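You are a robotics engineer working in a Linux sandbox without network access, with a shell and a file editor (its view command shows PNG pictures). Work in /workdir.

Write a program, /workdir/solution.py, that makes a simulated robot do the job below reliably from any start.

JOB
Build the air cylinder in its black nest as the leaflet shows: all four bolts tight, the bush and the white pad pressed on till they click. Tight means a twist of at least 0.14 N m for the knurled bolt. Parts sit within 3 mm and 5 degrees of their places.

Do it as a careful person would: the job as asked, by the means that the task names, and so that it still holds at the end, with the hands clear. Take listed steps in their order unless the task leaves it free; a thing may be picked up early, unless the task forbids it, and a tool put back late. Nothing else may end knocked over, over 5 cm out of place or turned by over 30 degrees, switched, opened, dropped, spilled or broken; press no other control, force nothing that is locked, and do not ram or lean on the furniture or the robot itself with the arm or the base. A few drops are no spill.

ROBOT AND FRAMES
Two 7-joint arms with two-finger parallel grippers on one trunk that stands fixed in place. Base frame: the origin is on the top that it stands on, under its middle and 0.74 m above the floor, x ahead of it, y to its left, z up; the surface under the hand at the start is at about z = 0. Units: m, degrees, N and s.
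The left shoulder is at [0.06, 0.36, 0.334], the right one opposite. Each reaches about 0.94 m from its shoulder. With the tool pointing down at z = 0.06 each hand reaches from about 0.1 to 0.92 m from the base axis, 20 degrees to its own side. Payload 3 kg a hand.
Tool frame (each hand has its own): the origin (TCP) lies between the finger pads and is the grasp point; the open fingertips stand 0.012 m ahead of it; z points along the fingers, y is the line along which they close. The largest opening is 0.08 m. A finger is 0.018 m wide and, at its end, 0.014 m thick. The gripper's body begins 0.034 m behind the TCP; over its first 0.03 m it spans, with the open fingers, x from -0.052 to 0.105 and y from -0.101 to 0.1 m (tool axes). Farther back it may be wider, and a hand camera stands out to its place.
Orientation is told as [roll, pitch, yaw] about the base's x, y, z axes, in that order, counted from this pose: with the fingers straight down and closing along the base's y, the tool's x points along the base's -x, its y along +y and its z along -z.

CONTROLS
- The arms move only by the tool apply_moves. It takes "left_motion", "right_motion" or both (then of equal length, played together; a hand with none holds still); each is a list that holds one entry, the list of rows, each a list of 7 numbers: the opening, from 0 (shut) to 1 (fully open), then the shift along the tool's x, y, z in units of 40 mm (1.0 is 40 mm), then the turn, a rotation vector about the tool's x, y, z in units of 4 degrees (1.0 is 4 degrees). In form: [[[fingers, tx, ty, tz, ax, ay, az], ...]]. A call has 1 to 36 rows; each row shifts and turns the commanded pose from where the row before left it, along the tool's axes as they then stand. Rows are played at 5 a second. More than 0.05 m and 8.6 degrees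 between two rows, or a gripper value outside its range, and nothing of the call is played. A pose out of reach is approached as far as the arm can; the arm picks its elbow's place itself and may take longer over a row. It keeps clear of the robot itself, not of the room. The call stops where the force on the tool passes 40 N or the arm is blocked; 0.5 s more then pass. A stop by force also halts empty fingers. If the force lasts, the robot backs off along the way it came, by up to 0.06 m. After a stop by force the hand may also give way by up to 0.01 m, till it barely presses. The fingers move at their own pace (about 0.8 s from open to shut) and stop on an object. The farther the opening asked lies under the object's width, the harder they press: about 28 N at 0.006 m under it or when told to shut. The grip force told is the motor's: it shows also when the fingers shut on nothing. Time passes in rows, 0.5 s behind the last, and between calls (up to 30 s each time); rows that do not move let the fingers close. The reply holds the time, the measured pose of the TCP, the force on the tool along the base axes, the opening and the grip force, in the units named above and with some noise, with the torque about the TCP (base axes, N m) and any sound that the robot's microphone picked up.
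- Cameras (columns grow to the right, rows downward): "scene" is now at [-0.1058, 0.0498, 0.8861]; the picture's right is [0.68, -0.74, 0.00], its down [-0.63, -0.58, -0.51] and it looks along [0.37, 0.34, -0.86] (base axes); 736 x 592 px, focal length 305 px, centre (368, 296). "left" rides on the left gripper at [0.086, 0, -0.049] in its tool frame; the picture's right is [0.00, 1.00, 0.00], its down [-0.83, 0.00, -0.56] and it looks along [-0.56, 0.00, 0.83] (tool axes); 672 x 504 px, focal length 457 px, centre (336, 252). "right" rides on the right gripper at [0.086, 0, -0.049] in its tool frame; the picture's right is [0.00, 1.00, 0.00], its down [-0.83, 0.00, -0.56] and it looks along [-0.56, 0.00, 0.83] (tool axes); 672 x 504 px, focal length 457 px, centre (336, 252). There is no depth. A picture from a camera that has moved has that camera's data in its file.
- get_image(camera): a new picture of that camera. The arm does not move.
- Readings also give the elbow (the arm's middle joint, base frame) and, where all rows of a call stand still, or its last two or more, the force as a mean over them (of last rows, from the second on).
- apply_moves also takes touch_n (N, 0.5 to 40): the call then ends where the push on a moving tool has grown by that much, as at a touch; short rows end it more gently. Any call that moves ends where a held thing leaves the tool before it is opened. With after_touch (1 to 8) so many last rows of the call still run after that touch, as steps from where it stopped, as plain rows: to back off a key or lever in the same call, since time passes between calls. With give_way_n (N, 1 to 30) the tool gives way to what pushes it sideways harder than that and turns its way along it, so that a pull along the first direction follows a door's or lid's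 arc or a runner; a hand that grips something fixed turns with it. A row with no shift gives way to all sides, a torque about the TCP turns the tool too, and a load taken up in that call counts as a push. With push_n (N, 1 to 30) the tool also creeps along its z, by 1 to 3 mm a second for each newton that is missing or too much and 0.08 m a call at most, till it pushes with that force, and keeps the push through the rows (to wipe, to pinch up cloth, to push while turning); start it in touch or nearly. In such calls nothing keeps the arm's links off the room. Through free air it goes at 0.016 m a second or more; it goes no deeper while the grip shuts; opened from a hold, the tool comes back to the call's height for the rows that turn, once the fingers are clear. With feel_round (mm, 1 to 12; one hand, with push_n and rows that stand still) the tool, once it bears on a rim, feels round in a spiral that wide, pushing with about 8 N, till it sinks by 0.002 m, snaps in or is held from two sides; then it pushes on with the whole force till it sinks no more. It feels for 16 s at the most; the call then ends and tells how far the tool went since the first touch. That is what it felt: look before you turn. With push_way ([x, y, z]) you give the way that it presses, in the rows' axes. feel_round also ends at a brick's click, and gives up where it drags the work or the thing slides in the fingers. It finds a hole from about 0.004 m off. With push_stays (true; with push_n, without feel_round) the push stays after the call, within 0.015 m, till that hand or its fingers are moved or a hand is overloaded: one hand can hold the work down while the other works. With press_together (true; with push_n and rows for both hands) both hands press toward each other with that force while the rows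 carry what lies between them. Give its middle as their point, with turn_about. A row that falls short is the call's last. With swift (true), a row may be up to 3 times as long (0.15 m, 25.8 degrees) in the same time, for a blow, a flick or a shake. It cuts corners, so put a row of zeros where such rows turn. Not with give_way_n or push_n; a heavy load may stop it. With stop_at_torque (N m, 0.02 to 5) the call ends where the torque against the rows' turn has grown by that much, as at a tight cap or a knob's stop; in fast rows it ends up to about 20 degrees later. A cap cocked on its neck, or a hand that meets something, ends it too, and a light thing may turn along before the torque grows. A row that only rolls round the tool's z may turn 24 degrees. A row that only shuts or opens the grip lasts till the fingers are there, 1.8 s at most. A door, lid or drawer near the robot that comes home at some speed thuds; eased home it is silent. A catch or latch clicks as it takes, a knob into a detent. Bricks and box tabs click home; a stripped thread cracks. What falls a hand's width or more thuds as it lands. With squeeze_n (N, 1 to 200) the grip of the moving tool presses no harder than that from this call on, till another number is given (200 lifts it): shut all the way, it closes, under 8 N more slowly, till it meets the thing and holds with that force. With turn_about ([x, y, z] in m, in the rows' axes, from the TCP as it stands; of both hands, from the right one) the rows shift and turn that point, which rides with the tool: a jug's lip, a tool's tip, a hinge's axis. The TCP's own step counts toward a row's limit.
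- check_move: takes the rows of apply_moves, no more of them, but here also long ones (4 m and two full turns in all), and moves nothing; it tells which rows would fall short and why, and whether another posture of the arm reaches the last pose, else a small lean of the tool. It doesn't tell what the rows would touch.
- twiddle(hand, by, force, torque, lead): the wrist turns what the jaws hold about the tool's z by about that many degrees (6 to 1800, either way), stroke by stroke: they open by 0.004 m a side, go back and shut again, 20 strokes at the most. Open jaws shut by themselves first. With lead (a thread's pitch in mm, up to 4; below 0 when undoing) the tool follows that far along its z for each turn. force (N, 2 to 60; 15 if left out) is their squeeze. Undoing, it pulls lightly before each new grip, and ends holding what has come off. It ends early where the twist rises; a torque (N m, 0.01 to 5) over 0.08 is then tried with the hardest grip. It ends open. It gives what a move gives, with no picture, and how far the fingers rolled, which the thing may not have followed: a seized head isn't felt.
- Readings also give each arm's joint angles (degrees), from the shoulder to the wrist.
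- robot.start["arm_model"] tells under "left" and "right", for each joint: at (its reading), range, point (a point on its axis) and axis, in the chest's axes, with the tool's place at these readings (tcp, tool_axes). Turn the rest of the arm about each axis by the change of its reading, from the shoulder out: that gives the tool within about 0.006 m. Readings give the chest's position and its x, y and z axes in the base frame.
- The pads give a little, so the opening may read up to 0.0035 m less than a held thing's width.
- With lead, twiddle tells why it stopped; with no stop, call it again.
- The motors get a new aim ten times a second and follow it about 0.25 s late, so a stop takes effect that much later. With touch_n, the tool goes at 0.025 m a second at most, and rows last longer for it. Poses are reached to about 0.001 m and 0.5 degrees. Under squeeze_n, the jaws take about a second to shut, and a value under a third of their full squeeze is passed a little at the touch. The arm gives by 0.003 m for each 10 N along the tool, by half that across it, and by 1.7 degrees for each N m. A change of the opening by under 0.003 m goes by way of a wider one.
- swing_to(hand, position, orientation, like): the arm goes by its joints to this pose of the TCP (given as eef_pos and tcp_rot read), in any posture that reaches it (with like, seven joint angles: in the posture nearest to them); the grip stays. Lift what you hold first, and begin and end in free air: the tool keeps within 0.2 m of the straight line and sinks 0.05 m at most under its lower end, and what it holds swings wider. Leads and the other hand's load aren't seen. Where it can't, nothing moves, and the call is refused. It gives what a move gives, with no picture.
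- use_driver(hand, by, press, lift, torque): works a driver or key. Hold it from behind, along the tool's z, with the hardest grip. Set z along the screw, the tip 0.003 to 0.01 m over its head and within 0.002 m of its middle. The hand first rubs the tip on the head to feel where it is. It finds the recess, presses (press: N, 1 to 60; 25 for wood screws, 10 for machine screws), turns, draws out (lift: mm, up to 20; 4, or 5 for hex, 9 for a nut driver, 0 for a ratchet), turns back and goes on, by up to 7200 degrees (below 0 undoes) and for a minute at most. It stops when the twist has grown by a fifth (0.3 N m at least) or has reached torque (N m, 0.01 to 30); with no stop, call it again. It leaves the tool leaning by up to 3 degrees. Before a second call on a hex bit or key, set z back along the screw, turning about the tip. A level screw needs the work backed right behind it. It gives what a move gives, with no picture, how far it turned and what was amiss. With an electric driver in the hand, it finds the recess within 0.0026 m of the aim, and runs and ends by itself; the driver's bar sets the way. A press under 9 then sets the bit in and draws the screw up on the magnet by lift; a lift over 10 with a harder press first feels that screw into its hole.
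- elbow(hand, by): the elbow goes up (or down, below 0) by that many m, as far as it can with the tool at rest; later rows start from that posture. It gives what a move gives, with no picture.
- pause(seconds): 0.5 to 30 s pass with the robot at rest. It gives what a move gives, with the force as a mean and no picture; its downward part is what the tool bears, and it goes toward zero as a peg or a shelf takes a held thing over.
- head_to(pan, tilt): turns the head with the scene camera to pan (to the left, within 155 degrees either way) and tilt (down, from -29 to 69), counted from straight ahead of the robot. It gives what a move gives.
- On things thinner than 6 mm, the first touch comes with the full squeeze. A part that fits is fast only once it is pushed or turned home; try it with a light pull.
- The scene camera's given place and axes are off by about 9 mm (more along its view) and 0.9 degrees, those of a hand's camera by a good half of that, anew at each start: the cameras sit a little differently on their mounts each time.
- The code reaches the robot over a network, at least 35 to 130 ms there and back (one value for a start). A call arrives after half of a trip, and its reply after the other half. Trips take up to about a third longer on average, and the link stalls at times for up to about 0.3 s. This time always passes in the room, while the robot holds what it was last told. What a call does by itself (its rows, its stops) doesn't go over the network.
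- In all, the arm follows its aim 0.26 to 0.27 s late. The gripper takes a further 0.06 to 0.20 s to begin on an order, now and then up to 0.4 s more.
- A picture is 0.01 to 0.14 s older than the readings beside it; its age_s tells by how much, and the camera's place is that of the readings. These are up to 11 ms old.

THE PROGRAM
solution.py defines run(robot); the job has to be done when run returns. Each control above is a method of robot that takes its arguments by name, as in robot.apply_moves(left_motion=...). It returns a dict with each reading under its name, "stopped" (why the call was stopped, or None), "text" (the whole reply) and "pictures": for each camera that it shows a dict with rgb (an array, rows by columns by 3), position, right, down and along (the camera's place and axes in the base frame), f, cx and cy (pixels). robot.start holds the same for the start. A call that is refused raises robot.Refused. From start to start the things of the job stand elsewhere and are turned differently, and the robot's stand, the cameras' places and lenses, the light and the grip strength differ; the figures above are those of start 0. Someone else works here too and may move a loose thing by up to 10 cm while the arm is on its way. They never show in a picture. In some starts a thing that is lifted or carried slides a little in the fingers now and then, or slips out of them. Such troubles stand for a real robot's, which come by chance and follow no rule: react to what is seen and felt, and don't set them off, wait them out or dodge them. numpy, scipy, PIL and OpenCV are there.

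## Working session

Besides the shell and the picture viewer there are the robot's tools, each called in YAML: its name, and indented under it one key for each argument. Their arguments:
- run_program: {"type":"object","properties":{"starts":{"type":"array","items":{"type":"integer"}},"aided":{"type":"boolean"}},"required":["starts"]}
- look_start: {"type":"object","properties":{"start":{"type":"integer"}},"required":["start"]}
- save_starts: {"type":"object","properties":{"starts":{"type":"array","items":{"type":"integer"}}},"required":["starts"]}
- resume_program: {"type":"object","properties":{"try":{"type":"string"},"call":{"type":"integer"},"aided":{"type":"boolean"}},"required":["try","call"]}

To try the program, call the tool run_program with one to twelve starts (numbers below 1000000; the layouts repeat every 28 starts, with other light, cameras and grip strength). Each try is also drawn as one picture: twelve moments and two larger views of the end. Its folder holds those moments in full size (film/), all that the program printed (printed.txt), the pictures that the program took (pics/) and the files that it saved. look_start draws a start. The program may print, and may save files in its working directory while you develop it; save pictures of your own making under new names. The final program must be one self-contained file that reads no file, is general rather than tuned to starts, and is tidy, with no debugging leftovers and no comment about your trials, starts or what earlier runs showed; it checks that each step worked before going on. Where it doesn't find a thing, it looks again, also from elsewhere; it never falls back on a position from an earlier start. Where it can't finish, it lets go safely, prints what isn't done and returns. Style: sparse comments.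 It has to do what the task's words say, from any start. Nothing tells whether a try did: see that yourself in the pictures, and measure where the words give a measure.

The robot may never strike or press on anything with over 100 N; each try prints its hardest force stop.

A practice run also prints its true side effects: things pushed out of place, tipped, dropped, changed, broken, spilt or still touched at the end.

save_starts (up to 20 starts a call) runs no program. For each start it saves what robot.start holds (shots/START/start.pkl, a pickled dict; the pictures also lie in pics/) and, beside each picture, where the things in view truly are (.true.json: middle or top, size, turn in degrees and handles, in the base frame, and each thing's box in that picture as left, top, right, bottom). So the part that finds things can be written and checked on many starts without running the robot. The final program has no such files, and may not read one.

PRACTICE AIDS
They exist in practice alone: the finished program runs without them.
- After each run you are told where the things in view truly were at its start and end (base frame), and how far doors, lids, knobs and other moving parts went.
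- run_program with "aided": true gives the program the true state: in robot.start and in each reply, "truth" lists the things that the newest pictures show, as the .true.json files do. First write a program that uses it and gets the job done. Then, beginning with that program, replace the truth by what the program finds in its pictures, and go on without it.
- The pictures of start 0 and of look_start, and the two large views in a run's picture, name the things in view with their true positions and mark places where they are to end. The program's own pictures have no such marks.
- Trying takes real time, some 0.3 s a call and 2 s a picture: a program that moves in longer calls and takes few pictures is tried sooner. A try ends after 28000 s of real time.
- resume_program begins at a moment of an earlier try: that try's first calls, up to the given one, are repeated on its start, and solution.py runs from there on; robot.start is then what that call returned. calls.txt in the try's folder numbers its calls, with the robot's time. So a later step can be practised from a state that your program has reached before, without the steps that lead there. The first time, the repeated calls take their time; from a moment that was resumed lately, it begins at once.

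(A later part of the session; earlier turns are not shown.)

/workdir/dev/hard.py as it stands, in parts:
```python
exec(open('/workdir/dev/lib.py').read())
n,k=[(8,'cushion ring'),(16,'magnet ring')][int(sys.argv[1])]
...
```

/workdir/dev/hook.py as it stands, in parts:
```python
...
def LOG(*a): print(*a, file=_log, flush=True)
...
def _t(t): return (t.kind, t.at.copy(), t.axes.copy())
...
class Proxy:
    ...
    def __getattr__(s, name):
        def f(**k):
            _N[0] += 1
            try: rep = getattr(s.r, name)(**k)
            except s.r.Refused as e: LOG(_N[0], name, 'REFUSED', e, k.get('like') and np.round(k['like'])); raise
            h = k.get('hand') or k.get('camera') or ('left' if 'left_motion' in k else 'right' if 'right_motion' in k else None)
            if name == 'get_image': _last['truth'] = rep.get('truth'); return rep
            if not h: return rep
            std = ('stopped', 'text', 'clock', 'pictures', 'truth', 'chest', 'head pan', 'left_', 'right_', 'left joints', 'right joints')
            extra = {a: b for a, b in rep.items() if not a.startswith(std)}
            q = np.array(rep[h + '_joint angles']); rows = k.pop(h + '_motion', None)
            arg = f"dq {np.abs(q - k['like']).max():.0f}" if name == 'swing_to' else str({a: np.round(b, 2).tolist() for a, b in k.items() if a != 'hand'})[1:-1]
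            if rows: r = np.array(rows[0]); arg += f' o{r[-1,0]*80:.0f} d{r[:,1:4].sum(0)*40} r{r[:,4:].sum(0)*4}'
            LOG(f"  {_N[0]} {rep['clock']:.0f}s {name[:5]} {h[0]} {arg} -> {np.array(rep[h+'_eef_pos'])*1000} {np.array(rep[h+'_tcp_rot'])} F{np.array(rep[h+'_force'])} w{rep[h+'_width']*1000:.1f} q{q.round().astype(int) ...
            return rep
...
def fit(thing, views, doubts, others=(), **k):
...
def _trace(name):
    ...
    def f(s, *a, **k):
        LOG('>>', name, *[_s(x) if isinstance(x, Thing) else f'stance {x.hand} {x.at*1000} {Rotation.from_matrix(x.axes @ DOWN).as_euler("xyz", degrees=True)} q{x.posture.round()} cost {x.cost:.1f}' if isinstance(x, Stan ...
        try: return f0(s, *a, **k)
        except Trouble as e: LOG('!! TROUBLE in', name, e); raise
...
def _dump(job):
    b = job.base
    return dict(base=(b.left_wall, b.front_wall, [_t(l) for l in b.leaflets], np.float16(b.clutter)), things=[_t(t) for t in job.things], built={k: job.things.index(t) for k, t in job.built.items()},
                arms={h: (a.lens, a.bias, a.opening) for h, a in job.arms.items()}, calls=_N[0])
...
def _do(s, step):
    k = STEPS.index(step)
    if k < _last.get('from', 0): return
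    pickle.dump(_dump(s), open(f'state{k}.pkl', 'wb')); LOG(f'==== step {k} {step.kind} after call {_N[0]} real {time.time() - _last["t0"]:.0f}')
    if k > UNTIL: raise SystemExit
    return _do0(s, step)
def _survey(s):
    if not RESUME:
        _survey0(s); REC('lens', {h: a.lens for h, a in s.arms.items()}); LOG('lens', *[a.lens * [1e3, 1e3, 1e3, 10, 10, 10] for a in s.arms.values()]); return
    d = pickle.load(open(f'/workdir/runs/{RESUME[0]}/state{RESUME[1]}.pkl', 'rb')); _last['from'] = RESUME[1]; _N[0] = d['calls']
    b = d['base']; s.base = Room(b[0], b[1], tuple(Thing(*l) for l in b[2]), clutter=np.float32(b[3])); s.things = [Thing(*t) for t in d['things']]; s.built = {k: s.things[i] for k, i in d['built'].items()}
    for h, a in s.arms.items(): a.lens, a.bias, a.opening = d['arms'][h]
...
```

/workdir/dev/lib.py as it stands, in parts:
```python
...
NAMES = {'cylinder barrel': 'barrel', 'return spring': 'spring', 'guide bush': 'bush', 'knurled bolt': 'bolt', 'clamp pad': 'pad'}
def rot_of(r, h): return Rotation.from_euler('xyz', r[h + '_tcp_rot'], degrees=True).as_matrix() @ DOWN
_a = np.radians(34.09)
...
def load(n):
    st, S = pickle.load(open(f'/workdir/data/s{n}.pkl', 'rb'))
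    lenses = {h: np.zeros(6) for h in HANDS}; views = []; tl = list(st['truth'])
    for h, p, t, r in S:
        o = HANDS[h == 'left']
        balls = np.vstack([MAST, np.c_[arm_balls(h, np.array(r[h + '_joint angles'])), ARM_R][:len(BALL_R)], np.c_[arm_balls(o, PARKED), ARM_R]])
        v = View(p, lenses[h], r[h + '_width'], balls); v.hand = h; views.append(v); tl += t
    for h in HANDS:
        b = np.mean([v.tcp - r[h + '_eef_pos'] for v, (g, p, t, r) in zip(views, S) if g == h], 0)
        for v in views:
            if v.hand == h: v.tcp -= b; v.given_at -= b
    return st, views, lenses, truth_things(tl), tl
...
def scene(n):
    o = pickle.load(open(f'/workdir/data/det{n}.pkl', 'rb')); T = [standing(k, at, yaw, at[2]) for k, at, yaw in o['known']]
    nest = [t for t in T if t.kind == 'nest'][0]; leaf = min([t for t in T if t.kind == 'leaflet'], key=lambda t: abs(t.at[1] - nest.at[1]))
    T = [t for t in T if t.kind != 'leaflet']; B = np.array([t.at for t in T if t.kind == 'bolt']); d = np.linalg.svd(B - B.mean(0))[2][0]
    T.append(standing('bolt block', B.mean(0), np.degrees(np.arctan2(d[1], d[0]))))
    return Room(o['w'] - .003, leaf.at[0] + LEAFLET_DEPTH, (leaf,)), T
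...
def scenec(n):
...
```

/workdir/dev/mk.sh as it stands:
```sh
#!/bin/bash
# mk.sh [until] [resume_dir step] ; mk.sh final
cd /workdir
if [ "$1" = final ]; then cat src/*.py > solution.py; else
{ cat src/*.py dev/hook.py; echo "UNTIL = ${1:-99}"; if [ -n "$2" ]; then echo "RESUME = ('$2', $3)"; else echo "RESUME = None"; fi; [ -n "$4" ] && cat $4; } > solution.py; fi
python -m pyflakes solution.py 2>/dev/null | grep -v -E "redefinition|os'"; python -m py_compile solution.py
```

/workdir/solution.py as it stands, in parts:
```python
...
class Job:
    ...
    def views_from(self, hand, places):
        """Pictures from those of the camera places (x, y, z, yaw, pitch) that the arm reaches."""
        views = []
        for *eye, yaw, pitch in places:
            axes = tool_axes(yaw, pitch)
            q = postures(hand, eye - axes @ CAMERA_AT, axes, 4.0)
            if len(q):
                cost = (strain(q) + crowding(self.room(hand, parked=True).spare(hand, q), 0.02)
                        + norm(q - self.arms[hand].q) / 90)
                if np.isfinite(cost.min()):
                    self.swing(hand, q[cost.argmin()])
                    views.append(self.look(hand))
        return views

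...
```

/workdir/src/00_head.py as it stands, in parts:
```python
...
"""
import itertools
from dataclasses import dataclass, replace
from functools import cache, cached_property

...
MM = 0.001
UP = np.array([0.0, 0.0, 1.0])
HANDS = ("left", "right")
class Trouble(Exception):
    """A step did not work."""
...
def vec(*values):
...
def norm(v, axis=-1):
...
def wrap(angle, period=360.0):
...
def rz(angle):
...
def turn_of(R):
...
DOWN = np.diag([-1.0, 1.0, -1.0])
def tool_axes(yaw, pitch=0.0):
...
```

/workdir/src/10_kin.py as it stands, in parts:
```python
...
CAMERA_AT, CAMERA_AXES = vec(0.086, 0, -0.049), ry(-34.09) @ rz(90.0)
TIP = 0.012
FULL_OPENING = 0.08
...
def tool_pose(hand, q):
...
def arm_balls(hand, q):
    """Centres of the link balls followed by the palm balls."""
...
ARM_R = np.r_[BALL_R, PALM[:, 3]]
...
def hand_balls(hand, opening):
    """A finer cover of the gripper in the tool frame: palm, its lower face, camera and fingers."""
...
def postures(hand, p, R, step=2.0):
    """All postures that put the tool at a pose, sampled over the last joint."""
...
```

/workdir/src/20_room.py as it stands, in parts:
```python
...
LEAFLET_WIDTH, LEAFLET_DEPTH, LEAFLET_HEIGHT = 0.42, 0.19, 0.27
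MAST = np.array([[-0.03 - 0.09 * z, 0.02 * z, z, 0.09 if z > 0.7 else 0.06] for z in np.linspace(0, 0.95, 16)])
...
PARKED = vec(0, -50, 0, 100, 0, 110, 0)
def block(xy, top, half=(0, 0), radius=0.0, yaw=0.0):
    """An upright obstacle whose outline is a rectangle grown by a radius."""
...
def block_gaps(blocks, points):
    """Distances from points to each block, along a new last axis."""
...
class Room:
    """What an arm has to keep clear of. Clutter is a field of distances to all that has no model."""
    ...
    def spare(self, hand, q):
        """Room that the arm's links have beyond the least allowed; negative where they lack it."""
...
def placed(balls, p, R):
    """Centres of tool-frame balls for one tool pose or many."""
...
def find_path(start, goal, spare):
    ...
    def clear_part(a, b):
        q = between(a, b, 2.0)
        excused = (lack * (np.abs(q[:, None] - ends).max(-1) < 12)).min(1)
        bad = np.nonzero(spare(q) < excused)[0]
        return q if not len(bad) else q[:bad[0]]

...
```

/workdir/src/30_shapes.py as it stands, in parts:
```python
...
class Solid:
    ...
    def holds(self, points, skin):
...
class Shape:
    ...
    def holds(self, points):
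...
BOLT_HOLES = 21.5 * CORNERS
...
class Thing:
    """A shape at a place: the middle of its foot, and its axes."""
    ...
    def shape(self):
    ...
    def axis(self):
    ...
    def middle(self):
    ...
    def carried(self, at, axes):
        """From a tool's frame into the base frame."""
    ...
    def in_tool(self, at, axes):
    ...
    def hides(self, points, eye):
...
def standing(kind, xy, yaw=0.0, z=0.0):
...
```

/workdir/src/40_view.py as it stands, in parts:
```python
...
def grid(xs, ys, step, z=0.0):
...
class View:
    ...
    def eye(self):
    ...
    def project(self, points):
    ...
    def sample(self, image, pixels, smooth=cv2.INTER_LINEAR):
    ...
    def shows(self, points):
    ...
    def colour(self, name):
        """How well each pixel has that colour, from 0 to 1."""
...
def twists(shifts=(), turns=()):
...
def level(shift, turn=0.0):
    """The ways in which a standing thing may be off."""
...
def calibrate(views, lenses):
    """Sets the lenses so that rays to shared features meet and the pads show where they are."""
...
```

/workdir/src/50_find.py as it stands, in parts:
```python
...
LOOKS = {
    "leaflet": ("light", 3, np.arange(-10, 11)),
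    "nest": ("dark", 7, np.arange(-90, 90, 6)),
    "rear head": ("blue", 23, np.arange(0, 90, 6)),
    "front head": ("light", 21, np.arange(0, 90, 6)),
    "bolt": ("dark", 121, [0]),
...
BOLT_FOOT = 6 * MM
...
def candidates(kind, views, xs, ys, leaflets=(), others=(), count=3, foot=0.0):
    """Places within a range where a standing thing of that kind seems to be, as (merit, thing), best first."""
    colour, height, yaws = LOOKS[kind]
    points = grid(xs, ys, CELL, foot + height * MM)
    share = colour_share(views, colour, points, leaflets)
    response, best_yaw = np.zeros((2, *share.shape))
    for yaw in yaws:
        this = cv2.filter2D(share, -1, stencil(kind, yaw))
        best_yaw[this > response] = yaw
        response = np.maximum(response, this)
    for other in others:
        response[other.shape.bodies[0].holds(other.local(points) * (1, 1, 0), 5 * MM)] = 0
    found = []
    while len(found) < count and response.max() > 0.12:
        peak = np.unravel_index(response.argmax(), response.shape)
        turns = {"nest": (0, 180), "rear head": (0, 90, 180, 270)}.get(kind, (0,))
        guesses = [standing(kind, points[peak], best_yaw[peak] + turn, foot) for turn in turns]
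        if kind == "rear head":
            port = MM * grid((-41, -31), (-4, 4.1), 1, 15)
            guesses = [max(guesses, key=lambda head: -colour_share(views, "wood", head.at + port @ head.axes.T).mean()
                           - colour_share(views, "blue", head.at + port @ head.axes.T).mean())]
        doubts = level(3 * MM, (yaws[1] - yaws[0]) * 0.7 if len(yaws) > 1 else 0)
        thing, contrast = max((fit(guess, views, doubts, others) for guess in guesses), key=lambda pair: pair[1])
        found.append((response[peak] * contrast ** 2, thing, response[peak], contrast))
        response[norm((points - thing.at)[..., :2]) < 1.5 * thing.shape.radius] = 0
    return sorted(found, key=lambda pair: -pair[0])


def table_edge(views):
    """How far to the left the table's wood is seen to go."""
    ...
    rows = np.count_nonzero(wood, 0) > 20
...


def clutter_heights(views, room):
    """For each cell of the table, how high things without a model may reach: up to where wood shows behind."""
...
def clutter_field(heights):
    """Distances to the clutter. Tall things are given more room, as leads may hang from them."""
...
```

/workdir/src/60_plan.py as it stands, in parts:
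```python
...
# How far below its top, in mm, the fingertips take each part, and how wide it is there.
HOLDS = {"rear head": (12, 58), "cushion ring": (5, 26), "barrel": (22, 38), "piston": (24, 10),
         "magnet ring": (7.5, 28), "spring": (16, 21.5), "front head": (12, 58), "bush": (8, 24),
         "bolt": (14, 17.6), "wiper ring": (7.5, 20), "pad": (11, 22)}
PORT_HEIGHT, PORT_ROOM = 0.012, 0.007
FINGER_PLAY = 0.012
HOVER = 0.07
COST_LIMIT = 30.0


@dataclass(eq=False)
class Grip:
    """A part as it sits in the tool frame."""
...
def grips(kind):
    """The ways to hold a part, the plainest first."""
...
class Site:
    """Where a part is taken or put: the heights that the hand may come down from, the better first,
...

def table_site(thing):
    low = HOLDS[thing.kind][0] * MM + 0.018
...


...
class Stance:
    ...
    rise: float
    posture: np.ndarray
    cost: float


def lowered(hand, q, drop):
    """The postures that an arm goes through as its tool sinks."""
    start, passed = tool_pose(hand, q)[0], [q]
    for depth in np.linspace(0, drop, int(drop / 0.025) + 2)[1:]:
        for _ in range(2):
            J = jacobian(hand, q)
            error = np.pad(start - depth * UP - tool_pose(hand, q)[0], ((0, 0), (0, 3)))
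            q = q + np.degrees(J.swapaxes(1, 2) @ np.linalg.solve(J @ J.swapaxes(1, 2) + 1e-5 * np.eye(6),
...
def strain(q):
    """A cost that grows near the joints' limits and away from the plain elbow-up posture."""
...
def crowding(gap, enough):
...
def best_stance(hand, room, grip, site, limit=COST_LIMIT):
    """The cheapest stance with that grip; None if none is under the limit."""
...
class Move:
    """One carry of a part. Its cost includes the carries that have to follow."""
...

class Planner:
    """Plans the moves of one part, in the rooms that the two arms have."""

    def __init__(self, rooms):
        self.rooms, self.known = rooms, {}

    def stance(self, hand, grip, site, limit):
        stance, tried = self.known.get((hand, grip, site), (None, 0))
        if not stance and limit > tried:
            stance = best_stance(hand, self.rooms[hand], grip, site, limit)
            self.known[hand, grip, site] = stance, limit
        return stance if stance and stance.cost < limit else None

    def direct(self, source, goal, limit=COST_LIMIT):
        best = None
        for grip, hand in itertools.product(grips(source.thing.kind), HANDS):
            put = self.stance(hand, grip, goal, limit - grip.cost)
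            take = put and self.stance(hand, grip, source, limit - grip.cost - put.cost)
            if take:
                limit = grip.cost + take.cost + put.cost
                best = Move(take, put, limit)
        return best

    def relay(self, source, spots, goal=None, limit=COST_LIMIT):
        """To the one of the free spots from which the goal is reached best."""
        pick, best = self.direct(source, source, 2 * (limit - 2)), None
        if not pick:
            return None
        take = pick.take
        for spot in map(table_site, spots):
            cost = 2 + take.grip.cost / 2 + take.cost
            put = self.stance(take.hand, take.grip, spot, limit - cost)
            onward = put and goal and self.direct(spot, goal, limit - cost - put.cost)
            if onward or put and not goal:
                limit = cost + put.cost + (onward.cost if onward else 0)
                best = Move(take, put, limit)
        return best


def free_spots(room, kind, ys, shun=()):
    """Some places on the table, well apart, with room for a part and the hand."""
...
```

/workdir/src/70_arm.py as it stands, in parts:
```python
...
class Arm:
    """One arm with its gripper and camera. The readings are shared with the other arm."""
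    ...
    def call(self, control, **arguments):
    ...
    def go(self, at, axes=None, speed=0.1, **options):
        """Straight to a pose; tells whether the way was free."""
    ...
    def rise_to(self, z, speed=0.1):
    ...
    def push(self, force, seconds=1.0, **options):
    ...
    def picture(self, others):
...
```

```bash
cd /workdir && python - <<'E'
s=open('src/20_room.py').read()
s=s.replace("excused = (lack * (np.abs(q[:, None] - ends).max(-1) < 12)).min(1)","excused = (lack * np.clip(1.5 - np.abs(q[:, None] - ends).max(-1) / 16, 0, 1)).min(1)")
open('src/20_room.py','w').write(s)
s=open('src/50_find.py').read()
s=s.replace("found.append((response[peak] * contrast ** 2, thing, response[peak], contrast))","found.append((response[peak] * contrast ** 2, thing))")
s=s.replace('''def table_edge(views):''','''def is_gone(thing, view, others):
    """Whether the view shows bare wood where the thing should be."""
    reach = thing.shape.radius
    face = grid((-reach, reach), (-reach, reach), reach / 8, LOOKS[thing.kind][1] * MM)
    points = thing.at + face[thing.shape.holds(face)] @ thing.axes.T
    shown = view.shows(points)
    for other in others:
        shown[shown] = ~other.hides(points[shown], view.eye)
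    return (shown.mean() > 0.7 and view.sample(view.colour("wood"), view.project(points[shown])).mean() > 0.7
            and fit(thing, [view], level(1.5 * MM), others)[1] < 0.22)


def table_edge(views):''')
open('src/50_find.py','w').write(s)
E
cat > src/80_job.py <<'E'
# ---------------------------------------------------------------- the job

@dataclass
class Step:
    """A part, the built thing that it is aimed at, and heights of its foot in mm:
    where it first meets the work, where the hand lets go, and where it ends."""
    kind: str
    guide: str
    meets: float
    release: float
    seat: float
    corner: int = None

    @property
    def name(self):
        return self.kind if self.corner is None else f"{self.kind} {self.corner + 1}"

    @property
    def offset(self):
        return np.zeros(3) if self.corner is None else vec(BOLT_HOLES[self.corner], 0) * MM


STEPS = [
    Step("rear head", "nest", 18, 8, 8),
    Step("cushion ring", "rear head", 30, 28.6, 22),
    Step("barrel", "rear head", 32, 26, 26),
    Step("piston", "barrel", 96, 32, 32),
    Step("magnet ring", "piston", 144, 110, 46),
    Step("spring", "piston", 144, 84, 55),
    Step("front head", "barrel", 144, 90, 90),
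    Step("bush", "piston", 144, 100, 100),
    *[Step("bolt", "front head", 112, 24, 24, corner) for corner in range(4)],
    Step("wiper ring", "piston", 144, 132, 121),
    Step("pad", "piston", 144, 132, 132),
]
ATTEMPTS = 7


class Job:
    def __init__(self, robot):
        readings = dict(robot.start)
        self.arms = {hand: Arm(robot, hand, readings) for hand in HANDS}
        front = max((arm.balls() @ (1, 0, 0, 1)).max() for arm in self.arms.values())
        self.base = Room(1.0, front + 0.02, blocks=(block((0.55, 0), LEAFLET_HEIGHT + 0.02, (0.3, 1)),))
        self.fixtures, self.loose, self.lost, self.built = [], [], [], {}

    # ------------------------------------------------------------ getting about and looking

    def others(self, *without):
        return [thing for thing in (*self.fixtures, *self.loose, *self.built.values()) if thing not in without]

    def other_arm(self, hand):
        return self.arms[HANDS[hand == "left"]]

    def room(self, hand, *without, other_posture=PARKED):
        balls = np.c_[arm_balls(self.other_arm(hand).hand, other_posture), ARM_R + 0.01]
        blocks = [part for thing in self.others(*without) for part in thing.blocks()]
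        return replace(self.base, blocks=(*self.base.blocks, *blocks), balls=np.vstack([MAST, balls]))

    def swing(self, hand, posture):
        arm, other = self.arms[hand], self.other_arm(hand)
        if np.abs(other.q - PARKED).max() > 6:
            other.swing(PARKED, self.room(other.hand, other_posture=arm.q))
        arm.swing(posture, self.room(hand))

    def look(self, hand):
        """A picture. Parts that it shows to have left their places are noted as lost."""
        arm = self.arms[hand]
        view = arm.picture(np.vstack([MAST, self.other_arm(hand).balls()]))
        for part in list(self.loose):
            if is_gone(part, view, self.others(part) + ([arm.load] if arm.held else [])):
                self.loose.remove(part)
                self.lost.append(part)
        return view

    def viewpoint(self, hand, eye, yaw, pitch):
        """The cost of bringing the camera to a place, and the posture for it."""
        room, axes = self.room(hand), tool_axes(yaw, pitch)
        at, balls = eye - axes @ CAMERA_AT, hand_balls(hand, FULL_OPENING)
        q = postures(hand, at, axes, 4.0)
        if not len(q) or room.gap(placed(balls, at, axes), balls[:, 3]) < 0.02:
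            return np.inf, None
        cost = strain(q) + crowding(room.spare(hand, q), 0.02) + norm(q - self.arms[hand].q) / 90
        return cost.min(), q[cost.argmin()]

    def views_from(self, hand, places):
        """Pictures from those of the camera places (x, y, z, yaw, pitch) that the arm reaches."""
        views = []
        for *eye, yaw, pitch in places:
            cost, posture = self.viewpoint(hand, eye, yaw, pitch)
            if np.isfinite(cost):
                with suppress(Trouble):
                    self.swing(hand, posture)
                    views.append(self.look(hand))
        return views

    def views_of(self, point, count=3, distance=0.34):
        """Pictures of a point from several sides."""
        places = [vec(point - distance * (tool_axes(yaw, pitch) @ CAMERA_AXES)[:, 2], yaw, pitch)
                  for yaw in range(-180, 180, 30) for pitch in (8, 34, 54)]
        views = []
        for _ in range(count):
            options = [(self.viewpoint(hand, place[:3], *place[3:])[0], hand, place) for hand in HANDS for place in places]
            _, hand, place = min(options, key=lambda option: option[0] + 1.5 * (self.arms[option[1]].at[2] > 0.6))
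            self.arms[hand].grip(FULL_OPENING)
            views += self.views_from(hand, [place])
            places = [other for other in places if norm((other - place)[:3]) > 0.3 * distance]
        return views

    def survey(self):
        for arm in self.arms.values():
            arm.go(arm.at + vec(-0.3 * max(arm.at[0] - 0.4, 0), 0, 0.1))
        views = self.views_from("left", [(0.28, 0.32, 0.48, 0, 34)])
        self.base.left_wall = (self.arms["left"].balls() @ (0, 1, 0, 1)).max()
        for x, yaw, pitch in (0.34, -60, 5), (0.3, 20, 24), (0.25, 0, 34):
            self.base.left_wall = wall = max(table_edge(views) - 0.01, self.base.left_wall)
            views += self.views_from("left", [(x, wall - 0.165, 0.45, yaw, pitch)])
        views += self.views_from("left", [(0.37, wall - 0.36, 0.44, 0, 44), (0.34, wall - 0.56, 0.42, 60, 5),
                                          (0.25, 0.12, 0.48, 0, 34)])
        views += self.views_from("right", [(0.3, -0.42, 0.5, 0, 34), (0.25, -0.1, 0.48, 0, 34),
                                           (0.32, 0.2, 0.48, 0, 34), (0.34, 0.22, 0.42, -40, 5),
                                           (0.39, 0.1, 0.44, 20, 44), (0.36, 0, 0.42, 70, 5)])
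        calibrate(views, [arm.lens for arm in self.arms.values()])
        wall = table_edge(views) + 2 * MM
        nest = candidates("nest", views, (0.05, 0.6), (-0.3, wall))[0][1]
        leaflet = candidates("leaflet", views, (0.3, 0.65), (nest.at[1] - 0.35, wall))[0][1]
        self.base = Room(wall, leaflet.at[0] + LEAFLET_DEPTH, (leaflet,))
        self.built = {"nest": nest}
        for kind in list(LOOKS)[2:]:
            count = sum(step.kind == kind for step in STEPS)
            found = candidates(kind, views, (0.02, 0.62), (nest.at[1] - 0.52, wall), (leaflet,), self.others(),
                               count + 2, BOLT_FOOT * (kind == "bolt"))
            self.loose += [pair[1] for pair in found[:count]]
        bolts = np.array([thing.at for thing in self.loose if thing.kind == "bolt"])
        row = np.linalg.svd(bolts - bolts.mean(0))[2][0]
        self.fixtures = [standing("bolt block", bolts.mean(0), np.degrees(np.arctan2(row[1], row[0])))]
        self.base.clutter = clutter_field(clutter_heights(views, replace(self.room("left"), balls=MAST)))

    def search(self, part):
        """Finds a lost part again."""
        views = []
        for distance, reach in (0.32, 0.14), (0.45, 0.3):
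            views += self.views_of(part.middle * (1, 1, 0), 3, distance)
            xs, ys = part.middle[:2, None] + (-reach, reach)
            found = candidates(part.kind, views, xs, ys, self.base.leaflets, self.others(), 4,
                               BOLT_FOOT * (part.kind == "bolt"))
            if found and found[0][0] > 0.03:
                self.lost.remove(part)
                self.loose.append(found[0][1])
                return
        raise Trouble(f"the {part.kind} is nowhere to be seen")

    # ------------------------------------------------------------ planning

    def place_of(self, step, height):
        guide, square = self.built[step.guide], self.built.get("rear head", self.built["nest"])
        return standing(step.kind, guide.top + guide.axes @ step.offset, square.yaw, height * MM)

    def work_site(self, thing, **options):
        work = [part for name, built in self.built.items() if built is not thing for part in built.blocks()]
        top = max(built.top[2] for built in self.built.values())
        return Site(thing, tuple(top - thing.at[2] + vec(0.035, 0.015)), work, **options)

    def plan(self, step):
        """The next move: the part to its place, or to a better spot, or a part that is in the way to a free one."""
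        goal, nest = self.work_site(self.place_of(step, step.release)), self.built["nest"]

        def planner(*without):
            return Planner({hand: self.room(hand, *without, *self.built.values()) for hand in HANDS}, goal.work)

        def spots(part, *shun):
            room = replace(self.room("left", part), balls=MAST)
            return free_spots(room, part.kind, (nest.at[1] - 0.33, room.left_wall), shun)

        def best_move(part, limit, *without):
            ways = planner(part, *without)
            direct = ways.direct(part, goal, limit)
            return ways.relay(part, spots(part), goal, direct.cost - 0.5 if direct else limit) or direct

        move = None
        for part in [part for part in self.loose if part.kind == step.kind]:
            move = best_move(part, move.cost if move else COST_LIMIT) or move
        ideal = best_move(part, move.cost - 5 if move else COST_LIMIT, *[t for t in self.loose if t.kind != "bolt"])
        for other in self.loose if ideal else ():
            if other.kind not in (step.kind, "bolt") and min(ideal.take.gap(other), ideal.put.gap(other)) < 0.012:
                move = planner(other).relay(other, spots(other, part.at, ideal.put.at)) or move
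        if not move:
            raise Trouble(f"no arm gets at the {step.kind}")
        return move

    # ------------------------------------------------------------ handling

    def locate(self, thing, view, shift, others=()):
        """Corrects a standing thing's place from a view, if that shows it."""
        turn = 3 * thing.shape.bodies[0].half.any()
        seen, contrast = fit(thing, [view], level(shift, turn), [*self.others(thing), *others])
        if contrast > 0.24:
            thing.at, thing.axes = seen.at, seen.axes
        return contrast > 0.24

    def take(self, stance):
        arm, part = self.arms[stance.hand], stance.thing
        planned = replace(part)
        arm.grip(FULL_OPENING)
        self.swing(arm.hand, stance.posture)
        low = min(HOLDS[part.kind][0] * MM + 0.012, stance.rise)
        for height, shift in (low, 4 * MM), (0, 2 * MM):
            view = self.look(arm.hand)
            if not self.lost and not self.locate(part, view, shift):
                self.loose.remove(part)
                self.lost.append(part)
            if self.lost:
                raise Trouble(f"the {self.lost[0].kind} is no longer where it was")
            turn = part.axes @ planned.axes.T
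            at, axes = part.at + turn @ (stance.at - planned.at), turn @ stance.axes
            if not height:
                arm.opening = stance.grip.width + FINGER_PLAY
                arm.go(at + low * UP, axes)
            if not arm.go(at + height * UP, axes, touch_n=6) and arm.at[2] > at[2] + 1.5 * MM:
                raise Trouble(f"the hand met something above the {part.kind}")
        held = part.in_tool(arm.at, arm.axes)
        held.at[1] -= held.middle[1]
        arm.grip(0)
        self.loose.remove(part)
        arm.held = held
        arm.go(at + stance.rise * UP, axes, speed=0.05)
        self.measure_held(arm, self.look(arm.hand))

    def measure_held(self, arm, view):
        held = arm.held.carried(view.tcp, view.tool)
        x, y, z = view.tool.T
        doubts = twists([2 * MM * x, 1 * MM * z, 0.7 * MM * y], [3 * y, 1 * x, 1 * z])[[0, 3, 1, 2, 4, 5]]
        doubts[:, :3] += np.cross(np.radians(doubts[:, 3:]), held.middle - view.tcp)
        held, contrast = fit(held, [view], doubts, self.others())
        arm.held = held.in_tool(view.tcp, view.tool)
        return held

    def pose_for(self, arm, goal):
        """The tool pose, near the present one, that has the held part at a goal."""
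        held = arm.held.carried(arm.aim, arm.aim_axes)
        upright = Rotation.align_vectors(goal.axis, held.axis)[0].as_matrix()
        yaw = Thing(goal.kind, held.at, upright @ held.axes).yaw
        axes = rz(wrap(goal.yaw - yaw, 90) * goal.shape.bodies[0].half.any()) @ upright @ arm.aim_axes
        return goal.at - axes @ arm.held.at, axes

    def let_go(self, arm, height):
        part, arm.held = arm.load, None
        arm.grip(arm.width + 0.008)
        arm.rise_to(height)
        arm.grip(FULL_OPENING)
        return part

    def set_down(self, stance):
        arm = self.arms[stance.hand]
        self.swing(arm.hand, stance.posture)
        self.measure_held(arm, self.look(arm.hand))
        at, axes = self.pose_for(arm, stance.thing)
        arm.go(at + 0.02 * UP, axes)
        arm.go(at - 6 * MM * UP, axes, speed=0.015, touch_n=3)
        self.let_go(arm, stance.at[2] + stance.rise)
        self.loose.append(stance.thing)
        self.locate(stance.thing, self.look(arm.hand), 4 * MM)

    def put(self, step, stance):
        arm = self.arms[stance.hand]
        self.swing(arm.hand, stance.posture)
        for above in (7, 4):
            view = self.look(arm.hand)
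            self.locate(self.built[step.guide], view, 2 * MM, [self.measure_held(arm, view)])
            at, axes = self.pose_for(arm, self.place_of(step, step.meets + above))
            arm.go(vec(at[:2], max(arm.aim[2], at[2])), axes)
            arm.go(at, axes, speed=0.05)
        arm.go(at + (step.release - 6 * (step.release == step.seat) - step.meets - above) * MM * UP, axes, speed=0.02, touch_n=6)
        self.measure_held(arm, self.look(arm.hand))
        if step.release == step.seat:
            arm.push(10)
        self.let_go(arm, stance.at[2] + stance.rise)
        self.built[step.name] = done = self.place_of(step, step.seat)
        view = self.look(arm.hand)
        fit(done, [view], twists([6 * MM * UP, *0.7 * MM * np.eye(3)[:2]]), self.others(done))
        if step.kind not in ("magnet ring", "spring"):
            self.locate(done, view, 1.5 * MM)

    def hover(self, site, grip):
        """Brings the better arm over a built part."""
        rooms = {hand: self.room(hand, *self.built.values()) for hand in HANDS}
        stances = [stance for hand in HANDS if (stance := best_stance(hand, rooms[hand], grip, site))]
        if not stances:
            raise Trouble(f"no arm gets at the {site.thing.kind}")
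        stance = min(stances, key=lambda stance: stance.cost + (self.arms[stance.hand].at[2] > 0.6))
        self.swing(stance.hand, stance.posture)
        before = site.thing.top
        self.locate(site.thing, self.look(stance.hand), 1.5 * MM)
        stance.at += site.thing.top - before
        return self.arms[stance.hand], stance

    def press(self, step):
        part = self.built[step.name]
        opening = 0.013 * (step.kind != "pad")
        grip = Grip(standing(part.kind, (0, 0)).in_tool((part.shape.height + TIP + MM) * UP, DOWN), opening - FINGER_PLAY, 0)
        arm, stance = self.hover(self.work_site(part), grip)
        arm.grip(opening)
        arm.go(stance.at - 4 * MM * UP, stance.axes, touch_n=5)
        for force in (10, 15, 20, 25, 30):
            arm.push(force)
        arm.rise_to(stance.at[2] + stance.rise)
        arm.grip(FULL_OPENING)
        self.look(arm.hand)

    def tighten(self, step):
        bolt = self.built[step.name]
        grip = Grip(standing("bolt", (0, 0)).in_tool((bolt.shape.height + TIP - 0.011) * UP, DOWN), 0.012, 0)
        across = np.degrees(np.arctan2(step.offset[1], step.offset[0]))
        site = replace(self.work_site(bolt, spins=(across, across + 180), roll=45), rises=(0.04, 0.025))
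        arm, stance = self.hover(site, grip)
        arm.grip(0.026)
        arm.go(stance.at, stance.axes, touch_n=5)
        for by in (20, 40, 80, 160, 360, 720, 1800, 1800, 1800):
            reply = arm.call("twiddle", hand=arm.hand, by=by, force=15, torque=0.18, lead=1.0)
            print(reply["text"][:80], reply["text"][-300:]) if by == 20 or reply["stopped"] else 0
            self.look(arm.hand)
            if reply["stopped"]:
                break
        arm.rise_to(stance.at[2] + stance.rise)
        arm.grip(FULL_OPENING)

    def retreat(self):
        """After a mishap: the hands go up, and a part that has left one is noted as lost."""
        for arm in self.arms.values():
            if arm.held:
                self.lost.append(arm.load)
                arm.held = None
            if arm.at[2] < 0.1:
                arm.rise_to(arm.at[2] + 0.04)

    def do(self, step):
        for _ in range(ATTEMPTS):
            try:
                while self.lost:
                    self.search(self.lost[0])
                move = self.plan(step)
                self.take(move.take)
                if move.put.thing.at[2] == 0:
                    self.set_down(move.put)
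                    continue
                self.put(step, move.put)
                break
            except Trouble as trouble:
                print(f"{step.name}: {trouble}")
                self.retreat()
        else:
            raise Trouble(f"the {step.name} is not in place")
        if step.kind in ("bush", "pad"):
            self.press(step)
        if step.corner == 3:
            for bolt in STEPS[8:12]:
                self.tighten(bolt)


def run(robot):
    job = Job(robot)
    job.survey()
    for step in STEPS:
        job.do(step)
E
python - <<'E'
s=open('/workdir/src/00_head.py').read()
s=s.replace("import itertools\n","import itertools\nfrom contextlib import suppress\n")
open('/workdir/src/00_head.py','w').write(s)
s=open('/workdir/src/60_plan.py').read()
a=s.index('def table_site'); b=s.index('@dataclass\nclass Stance')
s=s[:a]+s[b:]
s=s.replace('''    posture: np.ndarray
    cost: float

''','''    posture: np.ndarray
    cost: float

    def gap(self, thing):
        """How near the arm comes to a thing."""
        balls = hand_balls(self.hand, self.grip.width + FINGER_PLAY)
        links = arm_balls(self.hand, lowered(self.hand, self.posture[None], self.rise)[-1, 0])
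        centres, radii = np.vstack([placed(balls, self.at, self.axes), links]), np.r_[balls[:, 3], ARM_R]
        return (block_gaps(thing.blocks(), centres).min(-1) - radii).min()

''')
a=s.index('class Planner'); b=s.index('def free_spots')
s=s[:a]+'''class Planner:
    """Plans the moves of one part, in the rooms that the two arms have."""

    def __init__(self, rooms, work):
        self.rooms, self.work, self.known = rooms, work, {}

    def site(self, thing):
        low = HOLDS[thing.kind][0] * MM + 0.018
        return Site(thing, (HOVER,) if thing.kind == "bolt" else (HOVER, low), self.work)

    def stance(self, hand, grip, site, limit):
        stance, tried = self.known.get((hand, grip, site.thing), (None, 0))
        if not stance and limit > tried:
            stance = best_stance(hand, self.rooms[hand], grip, site, limit)
            self.known[hand, grip, site.thing] = stance, limit
        return stance if stance and stance.cost < limit else None

    def direct(self, part, goal, limit=COST_LIMIT):
        best = None
        for grip, hand in itertools.product(grips(part.kind), HANDS):
            put = self.stance(hand, grip, goal, limit - grip.cost)
            take = put and self.stance(hand, grip, self.site(part), limit - grip.cost - put.cost)
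            if take:
                limit = grip.cost + take.cost + put.cost
                best = Move(take, put, limit)
        return best

    def relay(self, part, spots, goal=None, limit=COST_LIMIT):
        """To the one of the free spots from which the goal is reached best."""
        lift, best = self.direct(part, self.site(part), 2 * (limit - RELAY_COST)), None
        for spot in spots if lift else ():
            cost = RELAY_COST + lift.cost / 2
            put = self.stance(lift.take.hand, lift.take.grip, self.site(spot), limit - cost)
            onward = put and goal and self.direct(spot, goal, limit - cost - put.cost)
            if onward or put and not goal:
                limit = cost + put.cost + (onward.cost if onward else 0)
                best = Move(lift.take, put, limit)
        return best


'''+s[b:]
s=s.replace("COST_LIMIT = 30.0","RELAY_COST, COST_LIMIT = 2.0, 30.0")
open('/workdir/src/60_plan.py','w').write(s)
s=open('/workdir/dev/hook.py').read()
s=s.replace("things=[_t(t) for t in job.things], built={k: job.things.index(t) for k, t in job.built.items()},","lists={k: [_t(t) for t in getattr(job, k)] for k in ('fixtures', 'loose', 'lost')}, built={k: _t(t) for k, t in job.built.items()},")
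s=s.replace("s.things = [Thing(*t) for t in d['things']]; s.built = {k: s.things[i] for k, i in d['built'].items()}","s.built = {k: Thing(*t) for k, t in d['built'].items()}\n    for k, l in d['lists'].items(): setattr(s, k, [Thing(*t) for t in l])")
s=s.replace('''real {time.time() - _last["t0"]:.0f}')''','''real {time.time() - _last["t0"]:.0f} cpu {time.process_time():.0f}')''')
s=s.replace("x if isinstance(x, (Step, str))","x.name if isinstance(x, Step) else x if isinstance(x, str)")
s=s.replace("f'stance {x.hand}","f'stance {x.thing.kind} {x.hand} rise {x.rise*1000:.0f}")
s=s.replace("std = ('stopped', 'text', 'clock', 'pictures', 'truth', 'chest', 'head pan', 'left_', 'right_', 'left joints', 'right joints')","std = ('stopped', 'text', 'clock', 'pictures', 'truth', 'chest', 'head pan', 'left', 'right')")
s+='''
_go0 = Arm.go
def _go(s, at, axes=None, **k):
    r = _go0(s, at, axes, **k)
    LOG('    err', (s.at - at) * 1000, turn_of(s.axes @ s.aim_axes.T), *(['foot', s.load.at * 1000] if s.held else []))
    return r
Arm.go = _go
'''
open('/workdir/dev/hook.py','w').write(s)
E
cat > dev/dry.py <<'E'
# kinematic dry run of the planner and path finder
exec(open('/workdir/dev/lib.py').read())
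class Fake:
    class Refused(Exception): pass
    def __init__(s): s.start={}; s.n=0; [s.start.update(s.rep(h,PARKED)) for h in HANDS]
    def rep(s,h,q):
        p,R=tool_pose(h,vec(q)); return {h+'_joint angles':vec(q),h+'_eef_pos':p,h+'_tcp_rot':Rotation.from_matrix(R@DOWN).as_euler('xyz',degrees=True),h+'_width':.06,'stopped':None}
    def swing_to(s,hand,like,**k): s.n+=1; return s.rep(hand,like)
for n in map(int,sys.argv[1:]):
    base,T=scenec(n); base.left_wall+=.005; f=Fake(); job=Job(f); job.base=base; job.built={'nest':T[0]}; job.fixtures=[T[-1]]; job.loose=T[1:-1]; out=[]; t0=time.time(); tp=0
    for step in STEPS:
        for _ in range(5):
            try: t1=time.time(); m=job.plan(step); tp+=time.time()-t1
            except Trouble: out.append('NONE-'+step.kind); job.loose.remove([t for t in job.loose if t.kind==step.kind][0]); break
            arm=job.arms[m.take.hand]; final=m.put.thing.at[2]>0; p=round(np.degrees(np.arcsin(m.take.grip.held.axis[0])))
            s=f"{arm.hand[0]}{p or ''}:{m.take.cost:.0f}/{m.put.cost:.0f}"
            try: job.swing(arm.hand,m.take.posture)
            except Trouble: s+='NOPATH1'; arm.readings.update(f.rep(arm.hand,m.take.posture))
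            job.loose.remove(m.take.thing); arm.held=m.take.grip.held
            try: job.swing(arm.hand,m.put.posture)
            except Trouble: s+='NOPATH2'; arm.readings.update(f.rep(arm.hand,m.put.posture))
            arm.held=None; out.append(s if final else f'[{m.take.thing.kind[:4]} {s}]')
            if final: break
            job.loose.append(m.put.thing)
        job.built[step.name]=job.place_of(step,step.seat)
    print(n,*out,'swings',f.n,'cpu',round(tp),round(time.time()-t0-tp),flush=True)
E
export OMP_NUM_THREADS=1; (timeout 500 python dev/dry.py 0 1 > /tmp/h0 2>&1 & timeout 500 python dev/dry.py 9 4 > /tmp/h1 2>&1; wait); cat /tmp/h0 /tmp/h1
```

```text
0 l:3/2 l12:0/1 l18:0/0 l18:0/0 l-12:1/1 l18:0/1 l54:1/0 l18:0/0 l12:0/0 r-18:0/1 l12:0/1 l24:0/0 r-24:2/0 r-24:1/0 swings 117 cpu 29 2
1 [rear l-6:1/1] l:1/3 l12:2/1 r24:1/1 l18:0/0 l30:1/0 l18:0/1 l30:0/1 l18:0/0 l12:0/0 r-18:0/1 l12:0/1 l24:0/0 l-12:3/1 r24:1/1 swings 146 cpu 34 1
9 r:1/0 r:0/0 r:0/0 r:0/0 r:1/0 l-18:2/1 r-18:3/2 r:2/0 r:0/0 r:0/0 r:0/0 r:0/0 r12:0/0 r:0/0 swings 97 cpu 12 0
4 NONE-rear head r-6:2/0 r:0/0 l24:0/0 l36:1/0 r:0/1 r-12:0/2 l-18:3/1 r-6:0/0 r:0/1 r:0/0 r-6:0/0 r:0/0 r-12:0/0 swings 127 cpu 19 2
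```

```bash
cd /workdir && dev/mk.sh; export OMP_NUM_THREADS=1; (nohup nice python dev/dry.py 2 3 5 6 7 8 $(seq 10 27) > /tmp/h0 2>&1 &)
```

```text
(no output)
```

run_program:
  starts: [121]
  aided: true

```text
start 121: the program ran to its end; ended at 523 s after 423 calls; force stops 0; side effects: none; picture: runs/018_start121/film.png
truly, at the start (base frame, m): rear head middle [0.289, 0.391, 0.012], turned -115.0 degrees; cushion ring middle [0.234, 0.228, 0.005], turned 32.0 degrees; cylinder barrel middle [0.279, 0.151, 0.035], turned 96.0 degrees; piston middle [0.428, 0.217, 0.056], turned -28.0 degrees; magnet ring middle [0.462, 0.293, 0.005], turned -173.0 degrees; front head middle [0.088, 0.222, 0.011], turned -13.0 degrees; wiper ring middle [0.441, 0.352, 0.005], turned -144.0 degrees; guide bush middle [0.161, 0.045, 0.011], turned 82.0 degrees; clamp pad middle [0.209, 0.103, 0.011], turned -103.0 degrees; knurled bolt middle [0.409, 0.156, 0.067], turned 86.0 degrees; knurled bolt middle [0.406, 0.111, 0.067], turned 86.0 degrees; knurled bolt middle [0.403, 0.066, 0.067], turned 86.0 degrees; knurled bolt middle [0.402, 0.02, 0.067], turned 86.0 degrees; leaflet middle [0.594, 0.305, 0.133], turned -90.0 degrees; bolt block middle [0.405, 0.088, 0.028], turned -94.0 degrees; spark guard middle [0.36, -0.107, 0.029], turned -86.0 degrees
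truly, at the end (base frame, m): rear head middle [0.322, 0.266, 0.02], turned -90.0 degrees; cylinder barrel middle [0.33, 0.266, 0.061], turned 43.0 degrees; piston middle [0.33, 0.266, 0.088], turned -21.0 degrees; return spring middle [0.247, 0.533, 0.02], turned 26.0 degrees; front head middle [0.088, 0.222, 0.011], turned -13.0 degrees; guide bush middle [0.161, 0.045, 0.011], turned 82.0 degrees; clamp pad middle [0.209, 0.103, 0.011], turned -103.0 degrees; knurled bolt middle [0.409, 0.156, 0.067], turned 86.0 degrees; knurled bolt middle [0.406, 0.111, 0.067], turned 86.0 degrees; knurled bolt middle [0.403, 0.066, 0.067], turned 86.0 degrees; knurled bolt middle [0.402, 0.02, 0.067], turned 86.0 degrees; leaflet middle [0.594, 0.305, 0.133], turned -90.0 degrees
spring: a call was refused: it found no way there; nothing moved
spring: the spring is no longer where it was
spring: a call was refused: it found no way there; nothing moved
spring: the spring is no longer where it was
spring: the spring is no longer where it was
spring: a call was refused: it found no way there; nothing moved
spring: the spring is no longer where it was
 ~~~~~^^^^^^^^^^^^^^
  File "solution.py", line 1536, in run
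    job.do(step)
    ~~~~~~^^^^^^
  File "solution.py", line 1598, in _do
    return _do0(s, step)
  File "solution.py", line 1524, in do
    raise Trouble(f"the {step.name} is not in place")
<run_path>.Trouble: the spring is not in place
```

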